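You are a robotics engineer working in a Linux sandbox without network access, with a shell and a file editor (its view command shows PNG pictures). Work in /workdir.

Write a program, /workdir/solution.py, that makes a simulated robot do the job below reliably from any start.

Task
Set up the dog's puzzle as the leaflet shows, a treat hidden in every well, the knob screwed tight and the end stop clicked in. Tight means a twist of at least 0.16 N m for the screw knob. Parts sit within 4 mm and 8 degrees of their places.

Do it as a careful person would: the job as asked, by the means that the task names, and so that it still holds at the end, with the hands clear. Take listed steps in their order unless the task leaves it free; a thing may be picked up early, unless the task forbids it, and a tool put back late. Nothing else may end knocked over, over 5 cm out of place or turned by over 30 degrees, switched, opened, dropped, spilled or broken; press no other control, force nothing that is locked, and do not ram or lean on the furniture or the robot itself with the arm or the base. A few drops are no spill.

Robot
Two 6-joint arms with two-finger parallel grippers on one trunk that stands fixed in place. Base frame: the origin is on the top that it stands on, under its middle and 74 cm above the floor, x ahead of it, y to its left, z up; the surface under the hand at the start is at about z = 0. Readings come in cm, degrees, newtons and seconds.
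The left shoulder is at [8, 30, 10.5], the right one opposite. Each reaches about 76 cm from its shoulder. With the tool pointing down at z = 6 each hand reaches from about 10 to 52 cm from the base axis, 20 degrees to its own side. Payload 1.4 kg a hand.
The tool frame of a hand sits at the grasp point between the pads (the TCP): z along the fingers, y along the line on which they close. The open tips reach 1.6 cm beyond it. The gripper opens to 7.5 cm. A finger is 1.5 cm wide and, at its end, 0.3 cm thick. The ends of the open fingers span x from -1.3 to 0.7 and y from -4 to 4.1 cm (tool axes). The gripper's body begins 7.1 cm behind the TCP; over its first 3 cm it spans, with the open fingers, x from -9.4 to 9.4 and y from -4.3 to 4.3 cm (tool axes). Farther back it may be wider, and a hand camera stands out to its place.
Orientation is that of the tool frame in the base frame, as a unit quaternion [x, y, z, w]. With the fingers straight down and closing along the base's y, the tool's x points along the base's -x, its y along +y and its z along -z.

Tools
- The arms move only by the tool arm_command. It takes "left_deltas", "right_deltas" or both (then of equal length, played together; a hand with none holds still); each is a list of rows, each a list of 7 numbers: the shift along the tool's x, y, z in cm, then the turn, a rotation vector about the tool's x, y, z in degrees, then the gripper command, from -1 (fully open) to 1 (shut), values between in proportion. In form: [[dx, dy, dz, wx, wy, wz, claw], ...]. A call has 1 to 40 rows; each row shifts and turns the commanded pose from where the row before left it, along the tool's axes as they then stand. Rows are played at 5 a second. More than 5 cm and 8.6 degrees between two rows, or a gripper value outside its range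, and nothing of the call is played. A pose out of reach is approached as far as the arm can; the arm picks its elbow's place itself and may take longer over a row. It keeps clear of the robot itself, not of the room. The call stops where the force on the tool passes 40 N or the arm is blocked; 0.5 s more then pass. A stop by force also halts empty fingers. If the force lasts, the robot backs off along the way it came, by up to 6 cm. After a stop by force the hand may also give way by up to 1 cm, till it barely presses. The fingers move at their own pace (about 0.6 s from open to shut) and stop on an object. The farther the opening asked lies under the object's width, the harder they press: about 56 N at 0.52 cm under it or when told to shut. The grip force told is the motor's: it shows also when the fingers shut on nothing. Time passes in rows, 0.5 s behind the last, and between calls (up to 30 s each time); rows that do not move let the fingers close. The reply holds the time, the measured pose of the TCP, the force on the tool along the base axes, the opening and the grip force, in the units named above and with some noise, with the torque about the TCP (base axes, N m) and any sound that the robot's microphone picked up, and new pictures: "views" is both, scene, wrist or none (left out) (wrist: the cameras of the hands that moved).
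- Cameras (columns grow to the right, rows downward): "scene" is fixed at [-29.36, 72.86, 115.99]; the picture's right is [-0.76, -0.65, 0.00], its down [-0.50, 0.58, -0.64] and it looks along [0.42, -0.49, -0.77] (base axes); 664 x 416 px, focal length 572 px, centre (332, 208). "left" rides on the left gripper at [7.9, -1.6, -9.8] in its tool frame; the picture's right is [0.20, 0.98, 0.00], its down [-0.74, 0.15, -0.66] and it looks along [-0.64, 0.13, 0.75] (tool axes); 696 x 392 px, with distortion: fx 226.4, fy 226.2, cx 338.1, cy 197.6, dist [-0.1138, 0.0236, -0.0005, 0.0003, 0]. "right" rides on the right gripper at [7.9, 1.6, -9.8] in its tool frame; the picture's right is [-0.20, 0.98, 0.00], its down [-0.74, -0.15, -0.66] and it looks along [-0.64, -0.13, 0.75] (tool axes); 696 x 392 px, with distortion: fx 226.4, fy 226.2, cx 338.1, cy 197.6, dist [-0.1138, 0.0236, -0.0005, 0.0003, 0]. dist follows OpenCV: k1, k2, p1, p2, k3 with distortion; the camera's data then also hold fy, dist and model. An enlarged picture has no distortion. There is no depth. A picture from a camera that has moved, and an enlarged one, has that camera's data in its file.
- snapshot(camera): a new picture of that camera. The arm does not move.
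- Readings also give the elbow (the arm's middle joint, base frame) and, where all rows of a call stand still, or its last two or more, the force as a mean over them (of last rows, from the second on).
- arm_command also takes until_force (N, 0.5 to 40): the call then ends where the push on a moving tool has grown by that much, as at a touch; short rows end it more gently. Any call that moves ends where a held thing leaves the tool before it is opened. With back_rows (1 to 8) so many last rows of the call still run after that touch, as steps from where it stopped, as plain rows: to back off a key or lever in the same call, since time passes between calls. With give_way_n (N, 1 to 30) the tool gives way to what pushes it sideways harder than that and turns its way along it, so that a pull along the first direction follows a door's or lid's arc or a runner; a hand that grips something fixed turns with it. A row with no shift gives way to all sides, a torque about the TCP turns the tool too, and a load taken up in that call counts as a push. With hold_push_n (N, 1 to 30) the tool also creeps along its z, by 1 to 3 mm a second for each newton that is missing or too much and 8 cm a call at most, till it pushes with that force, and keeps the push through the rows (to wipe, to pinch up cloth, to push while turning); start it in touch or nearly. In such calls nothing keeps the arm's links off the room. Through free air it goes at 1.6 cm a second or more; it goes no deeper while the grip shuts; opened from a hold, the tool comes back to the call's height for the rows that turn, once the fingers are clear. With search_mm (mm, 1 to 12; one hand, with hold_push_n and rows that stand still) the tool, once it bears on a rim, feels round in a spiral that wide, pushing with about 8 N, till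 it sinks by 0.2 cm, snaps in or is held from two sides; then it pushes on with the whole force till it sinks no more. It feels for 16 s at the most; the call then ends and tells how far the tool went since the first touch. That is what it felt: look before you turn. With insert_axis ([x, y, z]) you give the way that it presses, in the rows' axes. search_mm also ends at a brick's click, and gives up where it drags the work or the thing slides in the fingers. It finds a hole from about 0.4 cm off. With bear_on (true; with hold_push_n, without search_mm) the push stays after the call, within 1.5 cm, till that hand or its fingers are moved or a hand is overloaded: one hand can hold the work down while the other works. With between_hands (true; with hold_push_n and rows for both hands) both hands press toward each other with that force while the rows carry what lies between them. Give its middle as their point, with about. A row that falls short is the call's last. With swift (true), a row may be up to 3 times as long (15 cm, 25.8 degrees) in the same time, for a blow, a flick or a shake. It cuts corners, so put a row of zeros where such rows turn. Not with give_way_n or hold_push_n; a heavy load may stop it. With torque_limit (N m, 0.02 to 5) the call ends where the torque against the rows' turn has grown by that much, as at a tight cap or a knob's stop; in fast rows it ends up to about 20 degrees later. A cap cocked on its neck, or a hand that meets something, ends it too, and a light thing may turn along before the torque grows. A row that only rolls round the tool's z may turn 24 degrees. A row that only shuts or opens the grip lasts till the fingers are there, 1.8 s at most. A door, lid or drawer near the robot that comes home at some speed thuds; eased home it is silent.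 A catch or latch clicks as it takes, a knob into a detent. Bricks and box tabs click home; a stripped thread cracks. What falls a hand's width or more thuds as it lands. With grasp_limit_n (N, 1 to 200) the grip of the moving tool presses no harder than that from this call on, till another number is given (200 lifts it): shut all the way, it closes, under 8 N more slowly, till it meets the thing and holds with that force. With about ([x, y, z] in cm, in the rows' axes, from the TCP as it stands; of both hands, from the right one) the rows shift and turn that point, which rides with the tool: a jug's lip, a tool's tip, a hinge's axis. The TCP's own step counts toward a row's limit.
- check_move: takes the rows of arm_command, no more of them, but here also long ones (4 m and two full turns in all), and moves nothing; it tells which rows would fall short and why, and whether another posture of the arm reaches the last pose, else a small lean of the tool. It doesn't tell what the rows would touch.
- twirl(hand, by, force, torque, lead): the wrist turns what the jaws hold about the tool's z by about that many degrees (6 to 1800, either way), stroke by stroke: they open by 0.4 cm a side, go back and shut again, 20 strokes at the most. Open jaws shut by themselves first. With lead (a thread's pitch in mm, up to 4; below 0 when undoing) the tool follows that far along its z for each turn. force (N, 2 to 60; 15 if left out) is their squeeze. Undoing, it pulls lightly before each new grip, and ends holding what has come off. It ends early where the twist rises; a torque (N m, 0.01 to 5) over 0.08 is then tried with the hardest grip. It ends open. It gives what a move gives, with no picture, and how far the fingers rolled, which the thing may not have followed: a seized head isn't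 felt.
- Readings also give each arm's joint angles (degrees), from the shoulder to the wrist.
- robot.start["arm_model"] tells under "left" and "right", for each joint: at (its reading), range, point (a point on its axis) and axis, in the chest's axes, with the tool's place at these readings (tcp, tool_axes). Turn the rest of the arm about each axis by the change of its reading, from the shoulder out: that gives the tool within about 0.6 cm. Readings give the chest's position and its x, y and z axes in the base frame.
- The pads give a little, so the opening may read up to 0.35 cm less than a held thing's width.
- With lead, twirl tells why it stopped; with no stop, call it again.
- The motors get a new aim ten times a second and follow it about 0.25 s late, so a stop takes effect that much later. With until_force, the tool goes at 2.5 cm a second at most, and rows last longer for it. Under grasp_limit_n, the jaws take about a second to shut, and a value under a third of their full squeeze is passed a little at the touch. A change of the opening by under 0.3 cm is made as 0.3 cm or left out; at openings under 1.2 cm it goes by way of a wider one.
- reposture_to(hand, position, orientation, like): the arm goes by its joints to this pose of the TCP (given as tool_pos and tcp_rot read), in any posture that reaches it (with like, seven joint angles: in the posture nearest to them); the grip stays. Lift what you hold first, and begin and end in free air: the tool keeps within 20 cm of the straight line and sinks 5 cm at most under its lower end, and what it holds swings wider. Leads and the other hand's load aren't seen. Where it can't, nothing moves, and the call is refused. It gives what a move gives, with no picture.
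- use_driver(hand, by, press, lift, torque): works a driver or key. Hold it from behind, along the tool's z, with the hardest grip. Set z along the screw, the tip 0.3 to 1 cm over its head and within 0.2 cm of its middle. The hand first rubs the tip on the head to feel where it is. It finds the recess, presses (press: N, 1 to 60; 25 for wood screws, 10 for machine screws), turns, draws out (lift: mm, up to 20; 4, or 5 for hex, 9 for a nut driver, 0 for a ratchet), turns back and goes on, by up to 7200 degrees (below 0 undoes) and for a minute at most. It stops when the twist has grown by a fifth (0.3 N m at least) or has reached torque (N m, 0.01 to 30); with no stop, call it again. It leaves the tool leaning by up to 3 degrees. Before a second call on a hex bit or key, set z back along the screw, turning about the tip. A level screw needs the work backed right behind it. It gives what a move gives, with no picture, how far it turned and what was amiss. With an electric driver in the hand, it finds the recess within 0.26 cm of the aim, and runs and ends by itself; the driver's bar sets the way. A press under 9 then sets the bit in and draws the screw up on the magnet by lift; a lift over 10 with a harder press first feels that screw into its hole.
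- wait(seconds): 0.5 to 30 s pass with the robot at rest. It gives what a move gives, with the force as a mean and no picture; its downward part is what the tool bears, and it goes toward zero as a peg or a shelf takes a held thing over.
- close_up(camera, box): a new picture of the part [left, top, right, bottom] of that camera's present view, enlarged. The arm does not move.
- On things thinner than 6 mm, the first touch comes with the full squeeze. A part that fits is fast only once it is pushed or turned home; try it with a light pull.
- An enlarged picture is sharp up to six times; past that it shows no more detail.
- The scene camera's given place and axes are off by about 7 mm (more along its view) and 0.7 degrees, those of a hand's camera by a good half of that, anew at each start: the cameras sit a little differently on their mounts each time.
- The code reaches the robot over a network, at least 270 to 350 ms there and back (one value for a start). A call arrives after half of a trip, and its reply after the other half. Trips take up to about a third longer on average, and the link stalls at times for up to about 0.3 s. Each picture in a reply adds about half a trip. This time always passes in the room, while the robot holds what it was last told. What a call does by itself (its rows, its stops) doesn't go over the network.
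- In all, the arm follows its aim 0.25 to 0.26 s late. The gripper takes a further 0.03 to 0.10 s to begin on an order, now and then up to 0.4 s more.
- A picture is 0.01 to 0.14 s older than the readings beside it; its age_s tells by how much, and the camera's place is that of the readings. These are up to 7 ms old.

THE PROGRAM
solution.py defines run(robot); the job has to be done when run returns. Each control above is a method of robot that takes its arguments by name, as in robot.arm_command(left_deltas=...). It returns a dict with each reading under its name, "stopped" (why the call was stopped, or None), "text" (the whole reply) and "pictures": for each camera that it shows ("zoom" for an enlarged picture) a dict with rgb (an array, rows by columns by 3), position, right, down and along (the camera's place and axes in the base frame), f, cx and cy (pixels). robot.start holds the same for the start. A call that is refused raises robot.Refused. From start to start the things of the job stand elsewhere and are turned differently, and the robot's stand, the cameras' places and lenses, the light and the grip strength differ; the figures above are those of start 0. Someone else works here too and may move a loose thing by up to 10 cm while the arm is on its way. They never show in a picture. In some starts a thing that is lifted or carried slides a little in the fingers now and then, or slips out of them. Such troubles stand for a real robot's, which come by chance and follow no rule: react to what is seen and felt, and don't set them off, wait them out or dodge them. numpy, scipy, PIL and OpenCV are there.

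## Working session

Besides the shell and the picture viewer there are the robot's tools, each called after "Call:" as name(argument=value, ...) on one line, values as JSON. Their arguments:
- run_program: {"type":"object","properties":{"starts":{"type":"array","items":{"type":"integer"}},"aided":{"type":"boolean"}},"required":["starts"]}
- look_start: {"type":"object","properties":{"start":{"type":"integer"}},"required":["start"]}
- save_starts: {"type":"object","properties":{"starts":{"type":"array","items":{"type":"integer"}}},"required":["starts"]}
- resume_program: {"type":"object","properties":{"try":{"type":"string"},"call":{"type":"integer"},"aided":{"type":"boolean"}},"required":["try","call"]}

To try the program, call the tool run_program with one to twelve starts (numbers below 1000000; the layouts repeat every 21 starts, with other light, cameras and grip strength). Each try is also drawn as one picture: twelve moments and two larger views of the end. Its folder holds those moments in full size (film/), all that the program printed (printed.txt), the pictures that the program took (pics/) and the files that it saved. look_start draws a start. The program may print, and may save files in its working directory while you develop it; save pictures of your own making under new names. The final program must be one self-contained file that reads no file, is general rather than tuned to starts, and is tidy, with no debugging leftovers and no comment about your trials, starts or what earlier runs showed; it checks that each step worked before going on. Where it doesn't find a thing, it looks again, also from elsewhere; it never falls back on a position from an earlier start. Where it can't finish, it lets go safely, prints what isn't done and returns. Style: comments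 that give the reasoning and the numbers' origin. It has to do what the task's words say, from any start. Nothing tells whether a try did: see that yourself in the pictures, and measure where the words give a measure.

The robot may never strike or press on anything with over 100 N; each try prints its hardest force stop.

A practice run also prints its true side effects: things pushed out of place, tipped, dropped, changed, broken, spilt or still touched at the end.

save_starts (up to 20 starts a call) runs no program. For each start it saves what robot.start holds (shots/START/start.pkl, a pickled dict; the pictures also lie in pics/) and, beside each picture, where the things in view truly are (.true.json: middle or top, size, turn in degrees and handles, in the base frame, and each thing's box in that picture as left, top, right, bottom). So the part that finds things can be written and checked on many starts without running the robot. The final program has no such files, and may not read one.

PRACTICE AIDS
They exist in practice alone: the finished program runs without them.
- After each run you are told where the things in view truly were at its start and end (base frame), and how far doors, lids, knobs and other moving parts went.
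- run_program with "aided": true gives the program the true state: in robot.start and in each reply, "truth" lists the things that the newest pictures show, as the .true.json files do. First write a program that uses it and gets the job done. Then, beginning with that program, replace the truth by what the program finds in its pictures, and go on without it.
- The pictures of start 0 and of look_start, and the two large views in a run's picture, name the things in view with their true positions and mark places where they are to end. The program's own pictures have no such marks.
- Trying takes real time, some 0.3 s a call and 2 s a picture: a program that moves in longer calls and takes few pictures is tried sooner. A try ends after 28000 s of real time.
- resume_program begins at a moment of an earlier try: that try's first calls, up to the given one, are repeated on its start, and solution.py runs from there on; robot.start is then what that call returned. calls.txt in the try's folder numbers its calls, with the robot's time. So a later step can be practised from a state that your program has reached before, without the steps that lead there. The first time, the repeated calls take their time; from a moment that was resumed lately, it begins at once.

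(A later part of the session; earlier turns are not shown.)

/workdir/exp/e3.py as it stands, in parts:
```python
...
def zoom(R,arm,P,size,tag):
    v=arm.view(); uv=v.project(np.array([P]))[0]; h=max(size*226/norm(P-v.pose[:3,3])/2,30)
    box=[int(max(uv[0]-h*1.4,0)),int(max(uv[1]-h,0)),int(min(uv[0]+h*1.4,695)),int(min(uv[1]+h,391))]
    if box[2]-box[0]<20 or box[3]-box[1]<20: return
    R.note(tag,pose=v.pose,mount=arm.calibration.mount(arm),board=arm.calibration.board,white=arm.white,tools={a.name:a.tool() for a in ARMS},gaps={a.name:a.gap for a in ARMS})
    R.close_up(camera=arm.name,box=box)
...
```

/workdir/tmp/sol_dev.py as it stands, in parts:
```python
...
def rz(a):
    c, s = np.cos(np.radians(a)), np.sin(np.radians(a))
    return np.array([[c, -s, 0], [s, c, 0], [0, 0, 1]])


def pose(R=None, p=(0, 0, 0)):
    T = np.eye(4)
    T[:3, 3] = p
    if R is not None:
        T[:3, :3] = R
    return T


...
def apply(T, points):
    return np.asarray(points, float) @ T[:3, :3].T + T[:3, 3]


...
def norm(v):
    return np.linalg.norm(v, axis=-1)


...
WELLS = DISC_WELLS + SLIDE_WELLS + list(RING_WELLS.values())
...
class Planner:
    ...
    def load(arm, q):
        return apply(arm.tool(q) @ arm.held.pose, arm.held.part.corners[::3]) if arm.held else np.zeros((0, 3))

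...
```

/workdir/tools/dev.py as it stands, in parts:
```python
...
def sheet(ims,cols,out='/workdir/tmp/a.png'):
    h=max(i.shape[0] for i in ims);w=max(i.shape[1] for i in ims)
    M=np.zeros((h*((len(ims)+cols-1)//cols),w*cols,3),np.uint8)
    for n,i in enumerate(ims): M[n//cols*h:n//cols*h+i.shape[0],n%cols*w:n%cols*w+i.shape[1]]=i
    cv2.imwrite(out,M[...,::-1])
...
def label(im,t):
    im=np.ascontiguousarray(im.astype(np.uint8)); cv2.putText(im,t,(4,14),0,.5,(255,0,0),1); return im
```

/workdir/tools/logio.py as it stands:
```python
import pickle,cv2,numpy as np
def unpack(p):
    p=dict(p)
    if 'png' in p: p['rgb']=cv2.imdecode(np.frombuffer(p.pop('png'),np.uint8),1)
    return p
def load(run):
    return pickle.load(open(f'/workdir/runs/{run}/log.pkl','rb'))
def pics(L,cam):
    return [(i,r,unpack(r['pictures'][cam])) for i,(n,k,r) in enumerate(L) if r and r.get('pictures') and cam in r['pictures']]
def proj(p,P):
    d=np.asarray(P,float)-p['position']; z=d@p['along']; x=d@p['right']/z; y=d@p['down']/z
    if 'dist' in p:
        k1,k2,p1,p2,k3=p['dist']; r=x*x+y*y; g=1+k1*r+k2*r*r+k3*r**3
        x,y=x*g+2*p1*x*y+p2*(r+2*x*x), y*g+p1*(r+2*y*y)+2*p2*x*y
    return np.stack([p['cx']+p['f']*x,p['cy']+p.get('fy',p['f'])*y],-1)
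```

Call:
run_program(starts=[42,45,46,49,50,51])

```text
start 42: the program ran to its end; ended at 1425 s after 580 calls; force stops 0; side effects: none; picture: runs/045_start42/film.png
truly, at the start (base frame, cm): dog puzzle board middle [29.1, 3.5, 3.9], turned -89.0 degrees; bone shaped treat middle [30.9, -21.6, 1.1], turned -15.0 degrees; bone shaped treat middle [29.8, -26.4, 1.1], turned -9.0 degrees; bone shaped treat middle [28.7, -31.1, 1.1], turned -17.0 degrees; bone shaped treat middle [27.6, -35.9, 1.1], turned -21.0 degrees; bone shaped treat middle [36.2, -22.8, 1.1], turned -5.0 degrees; bone shaped treat middle [35.1, -27.6, 1.1], turned -12.0 degrees; bone shaped treat middle [33.9, -32.4, 1.1], turned -11.0 degrees; bone shaped treat middle [32.8, -37.1, 1.1], turned -12.0 degrees; red stopper middle [4.3, -10.3, 2.0], turned 16.0 degrees; green stopper middle [42.9, -47.4, 2.0], turned -100.0 degrees; yellow stopper middle [45.5, -32.0, 2.0], turned -9.0 degrees; blue slide middle [54.2, 30.8, 1.6], turned 80.0 degrees; orange slide middle [46.7, 46.1, 1.6], turned 177.0 degrees; spacer ring middle [46.4, -4.9, 2.3], turned -92.0 degrees; puzzle disc middle [22.9, 34.9, 1.4], turned 143.0 degrees
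truly, at the end (base frame, cm): dog puzzle board middle [29.1, 3.5, 3.9], turned -89.0 degrees; red stopper middle [34.4, 0.4, 4.7], turned 143.0 degrees; green stopper middle [34.5, -5.8, 4.7], turned -35.0 degrees; yellow stopper middle [34.5, -12.1, 4.7], turned -8.0 degrees; blue slide middle [24.4, -0.5, 4.9], turned -89.0 degrees; orange slide middle [24.5, -5.9, 4.9], turned 90.0 degrees; puzzle disc middle [29.0, 13.3, 5.2], turned -87.0 degrees; locking peg middle [31.9, 8.6, 4.5], turned 117.0 degrees; screw knob middle [29.0, 13.3, 7.7], turned -180.0 degrees; end stop middle [24.6, -10.8, 4.2], turned 32.0 degrees; biscuit tray middle [31.9, -29.4, 0.5], turned -103.0 degrees
The puzzle is set up.

start 45: the program ran to its end; ended at 1339 s after 551 calls; force stops 0; side effects: none; picture: runs/045_start45/film.png
truly, at the start (base frame, cm): dog puzzle board middle [28.5, -15.0, 3.9], turned -90.0 degrees; bone shaped treat middle [21.8, -40.6, 1.1], turned -2.0 degrees; bone shaped treat middle [21.8, -45.5, 1.1], turned 4.0 degrees; bone shaped treat middle [21.8, -50.4, 1.1], turned -4.0 degrees; bone shaped treat middle [21.8, -55.3, 1.1], turned -8.0 degrees; bone shaped treat middle [27.2, -40.6, 1.1], turned 8.0 degrees; bone shaped treat middle [27.2, -45.5, 1.1], turned 1.0 degrees; bone shaped treat middle [27.2, -50.4, 1.1], turned 3.0 degrees; bone shaped treat middle [27.2, -55.3, 1.1], turned 1.0 degrees; red stopper middle [44.5, -37.0, 2.0], turned 170.0 degrees; green stopper middle [46.8, -56.0, 2.0], turned 146.0 degrees; yellow stopper middle [8.3, -50.5, 2.0], turned 53.0 degrees; blue slide middle [45.8, 0.5, 1.6], turned -88.0 degrees; orange slide middle [55.4, 18.7, 1.6], turned -87.0 degrees; spacer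 ring middle [43.7, -19.1, 2.3], turned -93.0 degrees; puzzle disc middle [22.5, 19.8, 1.4], turned -27.0 degrees
truly, at the end (base frame, cm): dog puzzle board middle [28.5, -15.0, 3.9], turned -90.0 degrees; red stopper middle [33.7, -17.9, 4.7], turned -174.0 degrees; green stopper middle [33.7, -24.2, 4.7], turned -169.0 degrees; yellow stopper middle [33.7, -30.6, 4.7], turned 131.0 degrees; blue slide middle [23.8, -19.0, 4.9], turned -90.0 degrees; orange slide middle [23.7, -24.4, 4.9], turned 90.0 degrees; puzzle disc middle [28.5, -5.1, 5.2], turned -90.0 degrees; locking peg middle [31.3, -9.9, 4.5], turned 68.0 degrees; screw knob middle [28.5, -5.2, 7.7], turned 108.0 degrees; end stop middle [23.8, -29.2, 4.2], turned 43.0 degrees; biscuit tray middle [24.5, -48.0, 0.5], turned -90.0 degrees
Setback with the treat in well 5: it isn't where it was.
The puzzle is set up.

start 46: the program ran to its end; ended at 1366 s after 543 calls; force stops 0; side effects: none; picture: runs/045_start46/film.png
truly, at the start (base frame, cm): dog puzzle board middle [22.4, -20.3, 3.9], turned -89.0 degrees; bone shaped treat middle [17.3, -45.4, 1.1], turned -2.0 degrees; bone shaped treat middle [17.3, -50.3, 1.1], turned 4.0 degrees; bone shaped treat middle [17.3, -55.2, 1.1], turned -4.0 degrees; bone shaped treat middle [17.3, -60.1, 1.1], turned -7.0 degrees; bone shaped treat middle [22.7, -45.4, 1.1], turned 9.0 degrees; bone shaped treat middle [22.7, -50.3, 1.1], turned 1.0 degrees; bone shaped treat middle [22.7, -55.2, 1.1], turned 3.0 degrees; bone shaped treat middle [22.7, -60.1, 1.1], turned 1.0 degrees; red stopper middle [-0.8, -45.2, 2.0], turned -44.0 degrees; green stopper middle [40.5, -37.5, 2.0], turned -32.0 degrees; yellow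 stopper middle [33.6, -71.4, 2.0], turned -141.0 degrees; blue slide middle [40.3, 0.9, 1.6], turned 156.0 degrees; orange slide middle [49.9, 12.5, 1.6], turned -59.0 degrees; spacer ring middle [42.0, -19.6, 2.3], turned -72.0 degrees; puzzle disc middle [17.1, 12.0, 1.4], turned 64.0 degrees
truly, at the end (base frame, cm): dog puzzle board middle [22.4, -20.3, 3.9], turned -89.0 degrees; red stopper middle [27.6, -23.2, 4.7], turned 65.0 degrees; green stopper middle [27.8, -29.6, 4.7], turned 23.0 degrees; yellow stopper middle [27.8, -35.8, 4.7], turned -104.0 degrees; blue slide middle [17.8, -24.4, 4.9], turned 91.0 degrees; orange slide middle [17.7, -29.8, 4.9], turned 91.0 degrees; puzzle disc middle [22.2, -10.5, 5.2], turned -89.0 degrees; locking peg middle [25.0, -15.2, 4.5], turned 34.0 degrees; screw knob middle [22.2, -10.5, 7.7], turned 145.0 degrees; end stop middle [17.9, -34.6, 4.2], turned 137.0 degrees; biscuit tray middle [20.0, -52.7, 0.5], turned -90.0 degrees
The puzzle is set up.

start 49: the program ran to its end; ended at 1433 s after 598 calls; force stops 0; side effects: none; picture: runs/045_start49/film.png
truly, at the start (base frame, cm): dog puzzle board middle [25.2, -11.2, 3.9], turned -87.0 degrees; bone shaped treat middle [17.8, -41.0, 1.1], turned -27.0 degrees; bone shaped treat middle [15.7, -45.5, 1.1], turned -21.0 degrees; bone shaped treat middle [13.6, -49.9, 1.1], turned -29.0 degrees; bone shaped treat middle [11.5, -54.3, 1.1], turned -33.0 degrees; bone shaped treat middle [22.7, -43.4, 1.1], turned -17.0 degrees; bone shaped treat middle [20.6, -47.8, 1.1], turned -24.0 degrees; bone shaped treat middle [18.5, -52.2, 1.1], turned -23.0 degrees; bone shaped treat middle [16.4, -56.6, 1.1], turned -24.0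 degrees; green stopper middle [34.1, -43.2, 2.0], turned 47.0 degrees; yellow stopper middle [45.3, -55.1, 2.0], turned -143.0 degrees; blue slide middle [59.5, 17.0, 1.6], turned 78.0 degrees; orange slide middle [44.9, 2.9, 1.6], turned 96.0 degrees; spacer ring middle [41.2, -16.8, 2.3], turned -94.0 degrees; puzzle disc middle [26.5, 23.8, 1.4], turned -28.0 degrees; locking peg middle [53.4, 18.2, 2.3], turned -43.0 degrees
truly, at the end (base frame, cm): dog puzzle board middle [25.2, -11.2, 3.9], turned -87.0 degrees; red stopper middle [30.6, -14.0, 4.7], turned -123.0 degrees; green stopper middle [30.8, -20.3, 4.7], turned 86.0 degrees; yellow stopper middle [31.3, -26.5, 4.7], turned -93.0 degrees; blue slide middle [20.6, -15.5, 4.9], turned -87.0 degrees; orange slide middle [20.9, -20.9, 4.9], turned 93.0 degrees; puzzle disc middle [24.6, -1.4, 5.2], turned -86.0 degrees; locking peg middle [27.7, -6.0, 4.5], turned -87.0 degrees; screw knob middle [24.7, -1.4, 7.7], turned -105.0 degrees; end stop middle [21.3, -25.7, 4.2], turned -56.0 degrees; biscuit tray middle [17.1, -48.8, 0.5], turned -115.0 degrees
Setback with the end stop: it isn't what it seemed.
The puzzle is set up.

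start 50: the program ran to its end; ended at 1321 s after 550 calls; force stops 0; side effects: none; picture: runs/045_start50/film.png
truly, at the start (base frame, cm): dog puzzle board middle [29.0, -13.8, 3.9], turned -93.0 degrees; bone shaped treat middle [20.1, -40.2, 1.1], turned 4.0 degrees; bone shaped treat middle [20.6, -45.0, 1.1], turned 9.0 degrees; bone shaped treat middle [21.1, -49.9, 1.1], turned 1.0 degrees; bone shaped treat middle [21.5, -54.8, 1.1], turned -2.0 degrees; bone shaped treat middle [25.5, -39.7, 1.1], turned 14.0 degrees; bone shaped treat middle [26.0, -44.5, 1.1], turned 6.0 degrees; bone shaped treat middle [26.4, -49.4, 1.1], turned 8.0 degrees; bone shaped treat middle [26.9, -54.3, 1.1], turned 7.0 degrees; red stopper middle [36.1, -67.0, 2.0], turned 134.0 degrees; green stopper middle [48.1, -49.6, 2.0], turned 98.0 degrees; yellow stopper middle [6.3, -44.4, 2.0], turned -7.0 degrees; blue slide middle [49.1, 14.8, 1.6], turned 6.0 degrees; orange slide middle [42.8, 24.1, 1.6], turned 10.0 degrees; spacer ring middle [44.1, -18.7, 2.3], turned -94.0 degrees; puzzle disc middle [21.6, 18.4, 1.4], turned -176.0 degrees
truly, at the end (base frame, cm): dog puzzle board middle [29.0, -13.8, 3.9], turned -93.0 degrees; red stopper middle [34.1, -17.1, 4.7], turned -148.0 degrees; green stopper middle [33.8, -23.4, 4.7], turned 94.0 degrees; yellow stopper middle [33.4, -29.7, 4.7], turned 116.0 degrees; blue slide middle [24.1, -17.6, 4.9], turned -93.0 degrees; orange slide middle [23.7, -22.9, 4.9], turned -93.0 degrees; puzzle disc middle [29.5, -4.0, 5.2], turned -93.0 degrees; locking peg middle [32.0, -8.9, 4.5], turned 123.0 degrees; screw knob middle [29.5, -4.1, 7.7], turned -39.0 degrees; end stop middle [23.5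, -27.8, 4.2], turned -62.0 degrees; biscuit tray middle [23.5, -47.2, 0.5], turned -85.0 degrees
The puzzle is set up.

start 51: the program ran to its end; ended at 1278 s after 548 calls; force stops 0; side effects: none; picture: runs/045_start51/film.png
truly, at the start (base frame, cm): dog puzzle board middle [28.5, 25.0, 3.9], turned -86.0 degrees; bone shaped treat middle [22.6, 0.0, 1.1], turned -2.0 degrees; bone shaped treat middle [22.6, -4.9, 1.1], turned 3.0 degrees; bone shaped treat middle [22.5, -9.8, 1.1], turned -4.0 degrees; bone shaped treat middle [22.5, -14.7, 1.1], turned -8.0 degrees; bone shaped treat middle [28.0, -0.1, 1.1], turned 8.0 degrees; bone shaped treat middle [28.0, -5.0, 1.1], turned 1.0 degrees; bone shaped treat middle [27.9, -9.9, 1.1], turned 2.0 degrees; bone shaped treat middle [27.9, -14.8, 1.1], turned 1.0 degrees; red stopper middle [46.4, -5.3, 2.0], turned -122.0 degrees; green stopper middle [11.1, 3.9, 2.0], turned 26.0 degrees; yellow stopper middle [30.5, -24.7, 2.0], turned -71.0 degrees; blue slide middle [49.0, 52.3, 1.6], turned -80.0 degrees; orange slide middle [40.3, 51.0, 1.6], turned -56.0 degrees; spacer ring middle [43.4, 23.2, 2.3], turned -91.0 degrees; puzzle disc middle [19.9, 64.9, 1.4], turned -42.0 degrees
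truly, at the end (base frame, cm): dog puzzle board middle [28.5, 25.1, 3.9], turned -86.0 degrees; red stopper middle [34.0, 22.4, 4.7], turned -98.0 degrees; green stopper middle [34.4, 16.1, 4.7], turned 76.0 degrees; yellow stopper middle [34.7, 9.8, 4.7], turned -15.0 degrees; blue slide middle [24.1, 20.8, 4.9], turned -86.0 degrees; orange slide middle [24.4, 15.4, 4.9], turned -86.0 degrees; puzzle disc middle [27.9, 34.9, 5.2], turned -88.0 degrees; locking peg middle [30.9, 30.2, 4.5], turned -54.0 degrees; screw knob middle [27.9, 34.8, 7.7], turned -103.0 degrees; end stop middle [24.7, 10.5, 4.2], turned -140.0 degrees; top frame middle [0.8, -84.0, 0.6], turned -90.0 degrees; birdfeeder roof middle [18.5, -86.5, 3.3], turned -90.0 degrees
The puzzle is set up.
```

```bash
cd /workdir && cmp solution.py /tmp/solution_final_045.py && sed -i 's/f=got\[k\]\[min(1,len(got\[k\])-1)\]/f=got[k][min(2,len(got[k])-1)]/' tools/verify.py && PYTHONPATH=tools:tmp:$PYTHONPATH python3 tools/verify.py <<'P'
045_start42 29.1 3.5 -89 34.4 0.4 34.5 -5.8 34.5 -12.1 24.4 -0.5 24.5 -5.9 29.0 13.3 31.9 8.6 29.0 13.3 24.6 -10.8
045_start45 28.5 -15.0 -90 33.7 -17.9 33.7 -24.2 33.7 -30.6 23.8 -19.0 23.7 -24.4 28.5 -5.1 31.3 -9.9 28.5 -5.2 23.8 -29.2
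045_start46 22.4 -20.3 -89 27.6 -23.2 27.8 -29.6 27.8 -35.8 17.8 -24.4 17.7 -29.8 22.2 -10.5 25.0 -15.2 22.2 -10.5 17.9 -34.6
045_start49 25.2 -11.2 -87 30.6 -14.0 30.8 -20.3 31.3 -26.5 20.6 -15.5 20.9 -20.9 24.6 -1.4 27.7 -6.0 24.7 -1.4 21.3 -25.7
045_start50 29.0 -13.8 -93 34.1 -17.1 33.8 -23.4 33.4 -29.7 24.1 -17.6 23.7 -22.9 29.5 -4.0 32.0 -8.9 29.5 -4.1 23.5 -27.8
045_start51 28.5 25.1 -86 34.0 22.4 34.4 16.1 34.7 9.8 24.1 20.8 24.4 15.4 27.9 34.9 30.9 30.2 27.9 34.8 24.7 10.5
P
```

```text
045_start42 worst miss 0.17 cm red stopper
045_start45 worst miss 0.10 cm green stopper
045_start46 worst miss 0.14 cm orange slide
045_start49 worst miss 0.13 cm blue slide
045_start50 worst miss 0.14 cm orange slide
045_start51 worst miss 0.13 cm green stopper
```

View /workdir/tmp/wells.png

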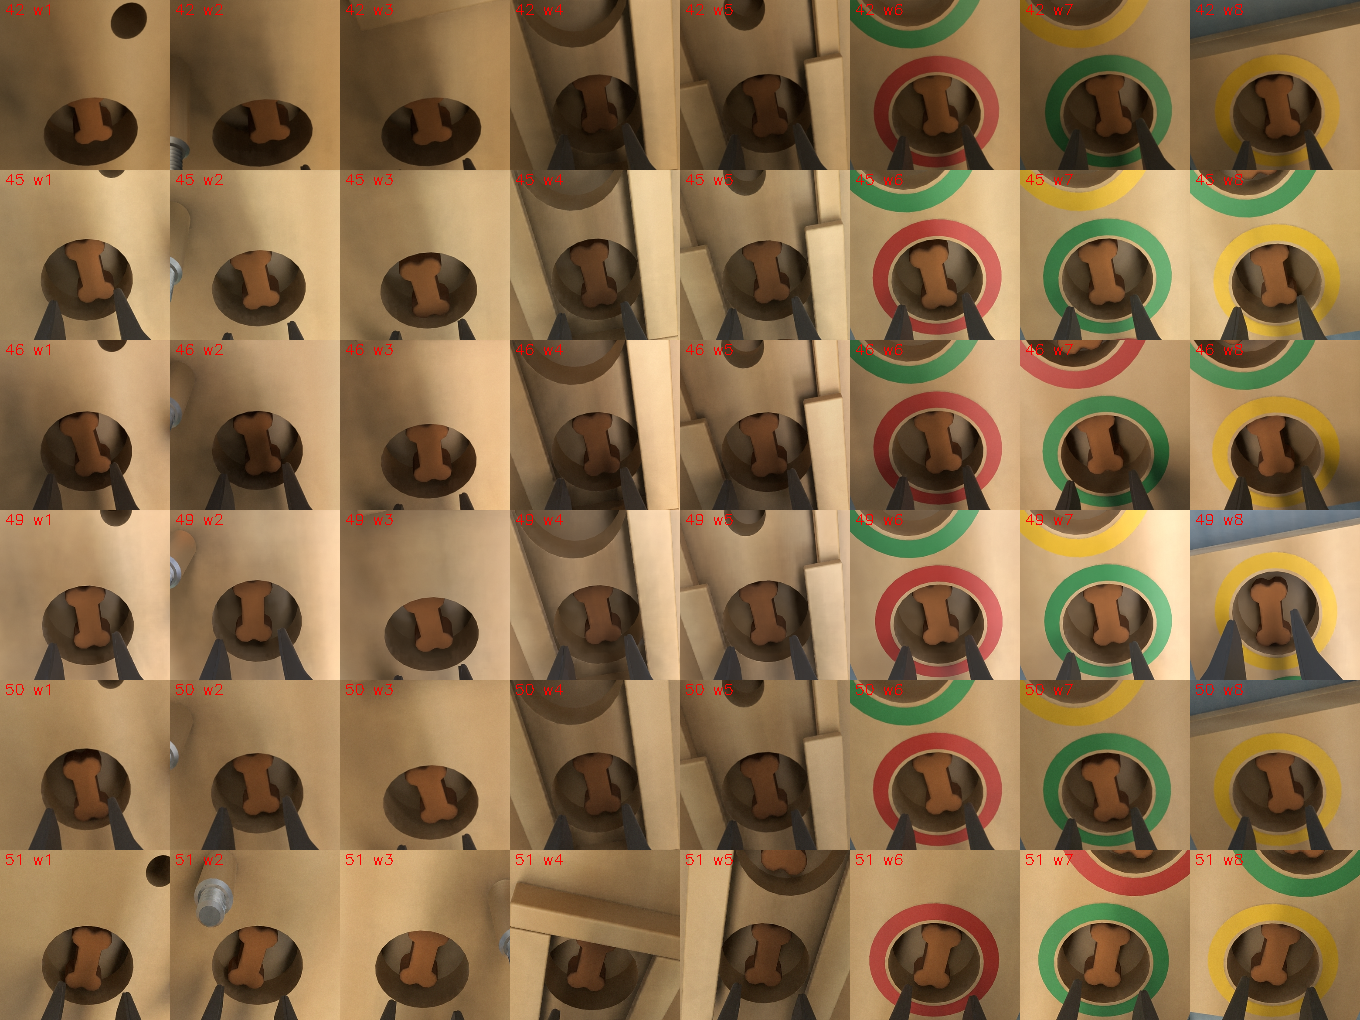

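Call:
run_program(starts=[57,60,68,69,74,75])

```text
start 57: the program ran to its end; ended at 1410 s after 586 calls; force stops 0; side effects: none; picture: runs/046_start57/film.png
truly, at the start (base frame, cm): dog puzzle board middle [28.1, 24.3, 3.9], turned -90.0 degrees; bone shaped treat middle [17.3, -2.3, 1.1], turned -13.0 degrees; bone shaped treat middle [16.4, -7.1, 1.1], turned -7.0 degrees; bone shaped treat middle [15.5, -11.9, 1.1], turned -15.0 degrees; bone shaped treat middle [14.6, -16.7, 1.1], turned -18.0 degrees; bone shaped treat middle [22.6, -3.3, 1.1], turned -2.0 degrees; bone shaped treat middle [21.7, -8.1, 1.1], turned -10.0 degrees; bone shaped treat middle [20.8, -12.9, 1.1], turned -8.0 degrees; bone shaped treat middle [19.9, -17.7, 1.1], turned -9.0 degrees; red stopper middle [11.9, 15.8, 2.0], turned 95.0 degrees; green stopper middle [35.8, -2.2, 2.0], turned 90.0 degrees; yellow stopper middle [50.4, -9.8, 2.0], turned -177.0 degrees; blue slide middle [36.6, 52.7, 1.6], turned -140.0 degrees; orange slide middle [46.4, 69.1, 1.6], turned -41.0 degrees; spacer ring middle [44.2, 23.4, 2.3], turned -85.0 degrees; puzzle disc middle [21.7, 62.4, 1.4], turned -176.0 degrees
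truly, at the end (base frame, cm): dog puzzle board middle [28.1, 24.3, 3.9], turned -90.0 degrees; red stopper middle [33.3, 21.3, 4.7], turned 115.0 degrees; green stopper middle [33.4, 14.9, 4.7], turned 80.0 degrees; yellow stopper middle [33.3, 8.7, 4.7], turned -140.0 degrees; blue slide middle [23.4, 20.3, 4.9], turned 90.0 degrees; orange slide middle [23.4, 14.9, 4.9], turned -90.0 degrees; puzzle disc middle [28.1, 34.1, 5.2], turned -89.0 degrees; locking peg middle [30.9, 29.3, 4.5], turned 2.0 degrees; screw knob middle [28.1, 34.1, 7.7], turned -108.0 degrees; end stop middle [23.4, 10.0, 4.2], turned 2.0 degrees; top frame middle [0.8, -84.0, 0.6], turned -90.0 degrees; birdfeeder roof middle [18.5, -86.5, 3.3], turned -90.0 degrees
Setback with the orange slide: it isn't what it seemed.
Setback with the screw knob: row 10 (row 10: the arm would meet the robot's body; short by 2.0 cm and 0.0 degrees).
The puzzle is set up.

start 60: the program ran to its end; ended at 1395 s after 591 calls; force stops 0; side effects: none; picture: runs/046_start60/film.png
truly, at the start (base frame, cm): dog puzzle board middle [24.6, -20.0, 3.9], turned -93.0 degrees; bone shaped treat middle [7.7, -49.5, 1.1], turned 18.0 degrees; bone shaped treat middle [9.4, -54.1, 1.1], turned 24.0 degrees; bone shaped treat middle [11.0, -58.7, 1.1], turned 16.0 degrees; bone shaped treat middle [12.7, -63.4, 1.1], turned 12.0 degrees; bone shaped treat middle [12.8, -47.7, 1.1], turned 28.0 degrees; bone shaped treat middle [14.5, -52.3, 1.1], turned 21.0 degrees; bone shaped treat middle [16.1, -56.9, 1.1], turned 22.0 degrees; bone shaped treat middle [17.8, -61.5, 1.1], turned 21.0 degrees; red stopper middle [42.5, -49.9, 2.0], turned 85.0 degrees; green stopper middle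 [30.3, -69.8, 2.0], turned 176.0 degrees; yellow stopper middle [34.6, -48.5, 2.0], turned -14.0 degrees; blue slide middle [32.9, 10.2, 1.6], turned -125.0 degrees; orange slide middle [48.4, 10.1, 1.6], turned 3.0 degrees; spacer ring middle [39.5, -20.1, 2.3], turned -94.0 degrees; puzzle disc middle [14.8, 14.3, 1.4], turned -167.0 degrees
truly, at the end (base frame, cm): dog puzzle board middle [24.5, -20.0, 3.9], turned -93.0 degrees; red stopper middle [29.7, -23.3, 4.7], turned -170.0 degrees; green stopper middle [29.4, -29.6, 4.7], turned -134.0 degrees; yellow stopper middle [29.0, -35.9, 4.7], turned -27.0 degrees; blue slide middle [19.6, -23.8, 4.9], turned 87.0 degrees; orange slide middle [19.4, -29.2, 4.9], turned -93.0 degrees; spacer ring middle [25.0, -10.3, 3.6], turned -51.0 degrees; puzzle disc middle [25.0, -10.2, 5.2], turned -91.0 degrees; locking peg middle [27.6, -15.1, 4.5], turned 12.0 degrees; screw knob middle [25.0, -10.2, 7.7], turned 71.0 degrees; end stop middle [19.2, -34.1, 4.2], turned 166.0 degrees; biscuit tray middle [12.8, -55.5, 0.5], turned -70.0 degrees
The puzzle is set up.

start 68: the program ran to its end; ended at 1514 s after 640 calls; force stops 0; side effects: none; picture: runs/046_start68/film.png
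truly, at the start (base frame, cm): dog puzzle board middle [23.1, 13.1, 3.9], turned 88.0 degrees; bone shaped treat middle [17.2, -18.6, 1.1], turned 15.0 degrees; bone shaped treat middle [18.6, -23.3, 1.1], turned 21.0 degrees; bone shaped treat middle [20.0, -28.0, 1.1], turned 13.0 degrees; bone shaped treat middle [21.4, -32.7, 1.1], turned 9.0 degrees; bone shaped treat middle [22.4, -17.0, 1.1], turned 25.0 degrees; bone shaped treat middle [23.8, -21.7, 1.1], turned 18.0 degrees; bone shaped treat middle [25.2, -26.4, 1.1], turned 19.0 degrees; bone shaped treat middle [26.6, -31.1, 1.1], turned 18.0 degrees; red stopper middle [40.4, -17.1, 2.0], turned -2.0 degrees; green stopper middle [44.9, -25.4, 2.0], turned -106.0 degrees; yellow stopper middle [36.5, -35.5, 2.0], turned -133.0 degrees; blue slide middle [39.2, 29.3, 1.6], turned -97.0 degrees; orange slide middle [56.7, 34.6, 1.6], turned -94.0 degrees; spacer ring middle [43.8, 9.8, 2.3], turned -99.0 degrees; puzzle disc middle [27.0, 46.8, 1.4], turned -167.0 degrees
truly, at the end (base frame, cm): dog puzzle board middle [23.1, 13.1, 3.9], turned 88.0 degrees; red stopper middle [18.1, 16.3, 4.7], turned 61.0 degrees; green stopper middle [18.3, 22.6, 4.7], turned -26.0 degrees; yellow stopper middle [18.5, 28.9, 4.7], turned -35.0 degrees; blue slide middle [27.9, 17.0, 4.9], turned -92.0 degrees; orange slide middle [28.1, 22.4, 4.9], turned -92.0 degrees; puzzle disc middle [22.8, 3.3, 5.2], turned 90.0 degrees; locking peg middle [20.1, 8.1, 4.5], turned 51.0 degrees; end stop middle [28.3, 27.2, 4.2], turned 51.0 degrees; biscuit tray middle [21.9, -24.8, 0.5], turned -73.0 degrees
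The puzzle is set up.

start 69: the program ran to its end; ended at 1361 s after 587 calls; force stops 0; side effects: none; picture: runs/046_start69/film.png
truly, at the start (base frame, cm): dog puzzle board middle [26.1, 14.2, 3.9], turned -91.0 degrees; bone shaped treat middle [22.3, -10.0, 1.1], turned -4.0 degrees; bone shaped treat middle [22.1, -14.9, 1.1], turned 2.0 degrees; bone shaped treat middle [22.0, -19.8, 1.1], turned -6.0 degrees; bone shaped treat middle [21.8, -24.7, 1.1], turned -10.0 degrees; bone shaped treat middle [27.7, -10.2, 1.1], turned 6.0 degrees; bone shaped treat middle [27.5, -15.1, 1.1], turned -1.0 degrees; bone shaped treat middle [27.4, -20.0, 1.1], turned 1.0 degrees; bone shaped treat middle [27.2, -24.9, 1.1], turned -1.0 degrees; red stopper middle [58.0, -17.0, 2.0], turned 22.0 degrees; green stopper middle [43.1, -27.1, 2.0], turned -115.0 degrees; yellow stopper middle [33.1, -36.7, 2.0], turned -147.0 degrees; blue slide middle [44.0, 33.6, 1.6], turned -104.0 degrees; orange slide middle [48.5, 59.7, 1.6], turned -148.0 degrees; spacer ring middle [48.7, 3.2, 2.3], turned -85.0 degrees; puzzle disc middle [15.7, 53.0, 1.4], turned -99.0 degrees
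truly, at the end (base frame, cm): dog puzzle board middle [26.1, 14.3, 3.9], turned -91.0 degrees; red stopper middle [31.2, 11.2, 4.7], turned 68.0 degrees; green stopper middle [31.1, 4.9, 4.7], turned -59.0 degrees; yellow stopper middle [31.0, -1.5, 4.7], turned -94.0 degrees; blue slide middle [21.4, 10.3, 4.9], turned 89.0 degrees; orange slide middle [21.2, 5.0, 4.9], turned 89.0 degrees; puzzle disc middle [26.2, 24.1, 5.2], turned -90.0 degrees; locking peg middle [28.9, 19.3, 4.5], turned 11.0 degrees; screw knob middle [26.2, 24.0, 7.7], turned 179.0 degrees; end stop middle [21.1, 0.1, 4.2], turned 36.0 degrees; top frame middle [0.8, -94.0, 0.6], turned -90.0 degrees; biscuit tray middle [24.7, -17.4, 0.5], turned -92.0 degrees
The puzzle is set up.

start 74: the program ran to its end; ended at 1401 s after 594 calls; force stops 0; side effects: none; picture: runs/046_start74/film.png
truly, at the start (base frame, cm): dog puzzle board middle [30.3, -4.0, 3.9], turned -90.0 degrees; bone shaped treat middle [27.6, -38.3, 1.1], turned -1.0 degrees; bone shaped treat middle [27.8, -43.2, 1.1], turned -4.0 degrees; bone shaped treat middle [32.4, -28.2, 1.1], turned 12.0 degrees; bone shaped treat middle [32.7, -33.1, 1.1], turned 4.0 degrees; bone shaped treat middle [33.0, -38.0, 1.1], turned 6.0 degrees; bone shaped treat middle [33.2, -42.9, 1.1], turned 5.0 degrees; red stopper middle [15.1, -13.9, 2.0], turned -90.0 degrees; green stopper middle [17.7, -30.6, 2.0], turned -43.0 degrees; yellow stopper middle [43.5, -51.2, 2.0], turned -127.0 degrees; blue slide middle [37.3, 21.7, 1.6], turned 67.0 degrees; orange slide middle [60.4, 28.3, 1.6], turned -131.0 degrees; spacer ring middle [46.3, -4.3, 2.3], turned -82.0 degrees; puzzle disc middle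 [30.6, 37.5, 1.4], turned -94.0 degrees; locking peg middle [5.3, 9.1, 2.3], turned 124.0 degrees; screw knob middle [48.5, -31.5, 1.0], turned -95.0 degrees
truly, at the end (base frame, cm): dog puzzle board middle [30.3, -4.0, 3.9], turned -91.0 degrees; red stopper middle [35.5, -7.0, 4.7], turned -108.0 degrees; green stopper middle [35.4, -13.3, 4.7], turned 29.0 degrees; yellow stopper middle [35.4, -19.6, 4.7], turned -82.0 degrees; blue slide middle [25.5, -7.9, 4.9], turned 89.0 degrees; orange slide middle [25.5, -13.3, 4.9], turned 89.0 degrees; puzzle disc middle [30.4, 5.9, 5.2], turned -89.0 degrees; screw knob middle [30.4, 5.8, 7.7], turned 71.0 degrees; end stop middle [25.4, -18.2, 4.2], turned 31.0 degrees; biscuit tray middle [30.1, -35.7, 0.5], turned -87.0 degrees
The puzzle is set up.

start 75: the program ran to its end; ended at 1404 s after 638 calls; force stops 0; side effects: none; picture: runs/046_start75/film.png
truly, at the start (base frame, cm): dog puzzle board middle [28.2, -15.7, 3.9], turned -91.0 degrees; bone shaped treat middle [21.8, -40.6, 1.1], turned -2.0 degrees; bone shaped treat middle [21.8, -45.5, 1.1], turned 4.0 degrees; bone shaped treat middle [21.8, -50.4, 1.1], turned -4.0 degrees; bone shaped treat middle [21.8, -55.3, 1.1], turned -8.0 degrees; bone shaped treat middle [27.2, -40.6, 1.1], turned 8.0 degrees; bone shaped treat middle [27.2, -45.5, 1.1], turned 1.0 degrees; bone shaped treat middle [27.2, -50.4, 1.1], turned 3.0 degrees; bone shaped treat middle [27.2, -55.3, 1.1], turned 1.0 degrees; red stopper middle [11.9, -17.7, 2.0], turned 173.0 degrees; green stopper middle [39.6, -61.4, 2.0], turned 27.0 degrees; yellow stopper middle [6.7, -49.6, 2.0], turned -27.0 degrees; blue slide middle [51.2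, 16.1, 1.6], turned -80.0 degrees; orange slide middle [42.3, 23.0, 1.6], turned 97.0 degrees; spacer ring middle [45.8, -22.9, 2.3], turned -76.0 degrees; puzzle disc middle [24.5, 16.8, 1.4], turned 57.0 degrees
truly, at the end (base frame, cm): dog puzzle board middle [28.2, -15.7, 3.9], turned -91.0 degrees; red stopper middle [33.4, -18.8, 4.7], turned 163.0 degrees; green stopper middle [33.4, -25.1, 4.7], turned 81.0 degrees; yellow stopper middle [33.2, -31.4, 4.7], turned 63.0 degrees; blue slide middle [23.4, -19.6, 4.9], turned 89.0 degrees; orange slide middle [23.4, -25.0, 4.9], turned -91.0 degrees; puzzle disc middle [28.3, -5.9, 5.2], turned -90.0 degrees; locking peg middle [31.1, -10.6, 4.5], turned -62.0 degrees; screw knob middle [28.4, -5.9, 7.7], turned 35.0 degrees; end stop middle [23.3, -29.9, 4.2], turned 147.0 degrees; biscuit tray middle [24.5, -48.0, 0.5], turned -90.0 degrees
Setback with the treat in well 7: it isn't where it was.
The puzzle is set up.
```

```bash
cd /workdir && cmp solution.py /tmp/solution_final_045.py && echo same; cat tools/verify.py | head -60; ls runs | tail -15
```

```text
same
"""verify.py: truth lines (stdin: start bx by yaw then name x y z [yaw]) -> misses; and a sheet of the wells"""
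from dev import *
import json
def wells(run,board):
    got={k:[] for k in range(8)}; W=apply(board,np.c_[np.array(WELLS),np.full(8,2.5)])[:,:2]
    for f in sorted(glob.glob(f'runs/{run}/pics/*zoom.png')):
        d=json.load(open(f[:-4]+'.json')); p,a=np.array(d['position']),np.array(d['along'])
        a=a+(348-d['cx'])/d['f']*np.array(d['right'])+(196-d['cy'])/d['f']*np.array(d['down'])
        c=(p+a*(2.5-p[2])/a[2])[:2]; k=norm(W-c).argmin()
        if norm(W[k]-c)<3.6: got[k].append(f)
    ims=[]
    for k in range(8):
        f=got[k][min(2,len(got[k])-1)]; im=cv2.imread(f)[...,::-1]; h,w=im.shape[:2]
        ims.append(label(cv2.resize(im[:,w//2-h//2:w//2+h//2],(170,170)),run.split('start')[1]+' w%d'%(k+1)))
    return ims
names=['red stopper','green stopper','yellow stopper','blue slide','orange slide','disc','locking peg','screw knob','end stop']
ims=[]
for line in sys.stdin:
    run,*v=line.split(); v=np.array(v,float); B=pose(rz(v[2]),[v[0],v[1],0]); P=v[3:].reshape(-1,2)
    # the board's turn is printed to a degree, so refine it from the parts themselves
    G=np.array([next(g for g in GOALS if g.name==n).spot for n in names])
    yaws=v[2]+np.linspace(-.5,.5,21); e=lambda y: norm(G@rz(y)[:2,:2].T+v[:2]-P)
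    y=min(yaws,key=lambda y:(e(y)**2).sum()); print(run,'worst miss %.2f cm'%e(y).max(),names[e(y).argmax()])
    ims+=wells(run,B)
sheet(ims,8,'/workdir/tmp/wells.png')
042_start28
043_start43
044_start43
045_start42
045_start45
045_start46
045_start49
045_start50
045_start51
046_start57
046_start60
046_start68
046_start69
046_start74
046_start75
```

```bash
cd /workdir && PYTHONPATH=tools:tmp:$PYTHONPATH python3 tools/verify.py <<'EOF'
046_start57 28.1 24.3 -90 33.3 21.3 33.4 14.9 33.3 8.7 23.4 20.3 23.4 14.9 28.1 34.1 30.9 29.3 28.1 34.1 23.4 10.0
046_start60 24.5 -20.0 -93 29.7 -23.3 29.4 -29.6 29.0 -35.9 19.6 -23.8 19.4 -29.2 25.0 -10.2 27.6 -15.1 25.0 -10.2 19.2 -34.1
046_start68 23.1 13.1 88 18.1 16.3 18.3 22.6 18.5 28.9 27.9 17.0 28.1 22.4 22.8 3.3 20.1 8.1 22.8 3.3 28.3 27.2
046_start69 26.1 14.3 -91 31.2 11.2 31.1 4.9 31.0 -1.5 21.4 10.3 21.2 5.0 26.2 24.1 28.9 19.3 26.2 24.0 21.1 0.1
046_start74 30.3 -4.0 -91 35.5 -7.0 35.4 -13.3 35.4 -19.6 25.5 -7.9 25.5 -13.3 30.4 5.9 33.1 1.0 30.4 5.8 25.4 -18.2
046_start75 28.2 -15.7 -91 33.4 -18.8 33.4 -25.1 33.2 -31.4 23.4 -19.6 23.4 -25.0 28.3 -5.9 31.1 -10.6 28.4 -5.9 23.3 -29.9
EOF
```

```text
046_start57 worst miss 0.14 cm green stopper
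046_start60 worst miss 0.16 cm red stopper
046_start68 worst miss 0.10 cm locking peg
046_start69 worst miss 0.13 cm screw knob
046_start74 worst miss 0.10 cm disc
046_start75 worst miss 0.13 cm locking peg
```

View /workdir/tmp/wells.png

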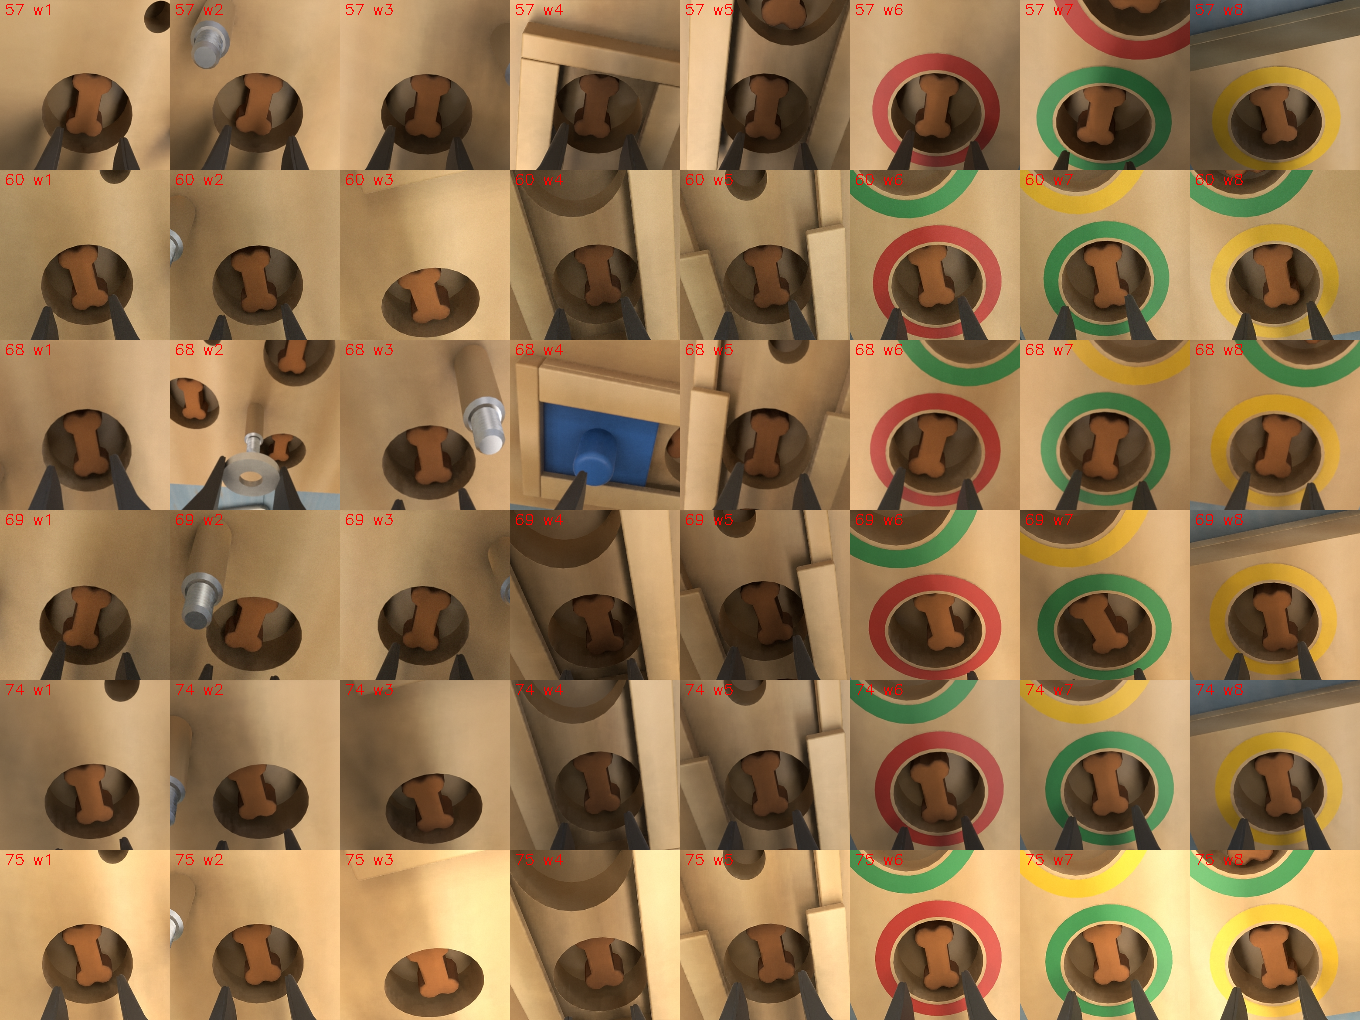

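```bash
cd /workdir && ls runs/046_start68 runs/046_start68/film runs/046_start74 runs/046_start74/film; cat runs/046_start68/printed.txt | tail -30; echo ------; cat runs/046_start74/printed.txt | tail -30; ls runs/046_start68/pics | tail -12; ls runs/046_start74/pics | tail -12
```

```text
runs/046_start68:
calls.txt
film
film.png
pics
printed.txt
solution.py

runs/046_start68/film:
00_0s.png
01_36s.png
02_100s.png
03_178s.png
04_257s.png
05_367s.png
06_517s.png
07_709s.png
08_922s.png
09_1136s.png
10_1330s.png
11_1514s.png

runs/046_start74:
calls.txt
film
film.png
pics
printed.txt
solution.py

runs/046_start74/film:
00_0s.png
01_36s.png
02_106s.png
03_168s.png
04_237s.png
05_328s.png
06_509s.png
07_699s.png
08_917s.png
09_1074s.png
10_1259s.png
11_1401s.png
The puzzle is set up.
------
The puzzle is set up.
692_left.json
692_left.png
693_zoom.json
693_zoom.png
694_left.json
694_left.png
695_zoom.json
695_zoom.png
696_left.json
696_left.png
697_zoom.json
697_zoom.png
643_right.json
643_right.png
644_zoom.json
644_zoom.png
646_right.json
646_right.png
647_zoom.json
647_zoom.png
648_right.json
648_right.png
649_zoom.json
649_zoom.png
```

```bash
cd /workdir && PYTHONPATH=tools:tmp:$PYTHONPATH python3 - <<'EOF'
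from dev import *
import json
run='046_start68'; B=pose(rz(88),[23.1,13.1,0])
W=apply(B,np.c_[np.array(WELLS),np.full(8,2.5)])[:,:2]
ims=[]
for f in sorted(glob.glob(f'runs/{run}/pics/*zoom.png')):
    d=json.load(open(f[:-4]+'.json')); p,a=np.array(d['position']),np.array(d['along'])
    a=a+(348-d['cx'])/d['f']*np.array(d['right'])+(196-d['cy'])/d['f']*np.array(d['down'])
    c=(p+a*(2.5-p[2])/a[2])[:2]
    if norm(W[3]-c)<6.5:
        im=cv2.imread(f)[...,::-1]; ims.append(label(cv2.resize(im,(340,192)),f.split('/')[-1][:3]))
print(len(ims))
ims=ims[:12]
for run in ('046_start68','046_start74'):
    for f in sorted(glob.glob(f'runs/{run}/pics/*zoom.png'))[-6:]:
        im=cv2.imread(f)[...,::-1]; ims.append(label(cv2.resize(im,(340,192)),run[-2:]+' '+f.split('/')[-1][:3]))
sheet(ims,4,'/workdir/tmp/chk.png')
EOF
```

```text
8
```

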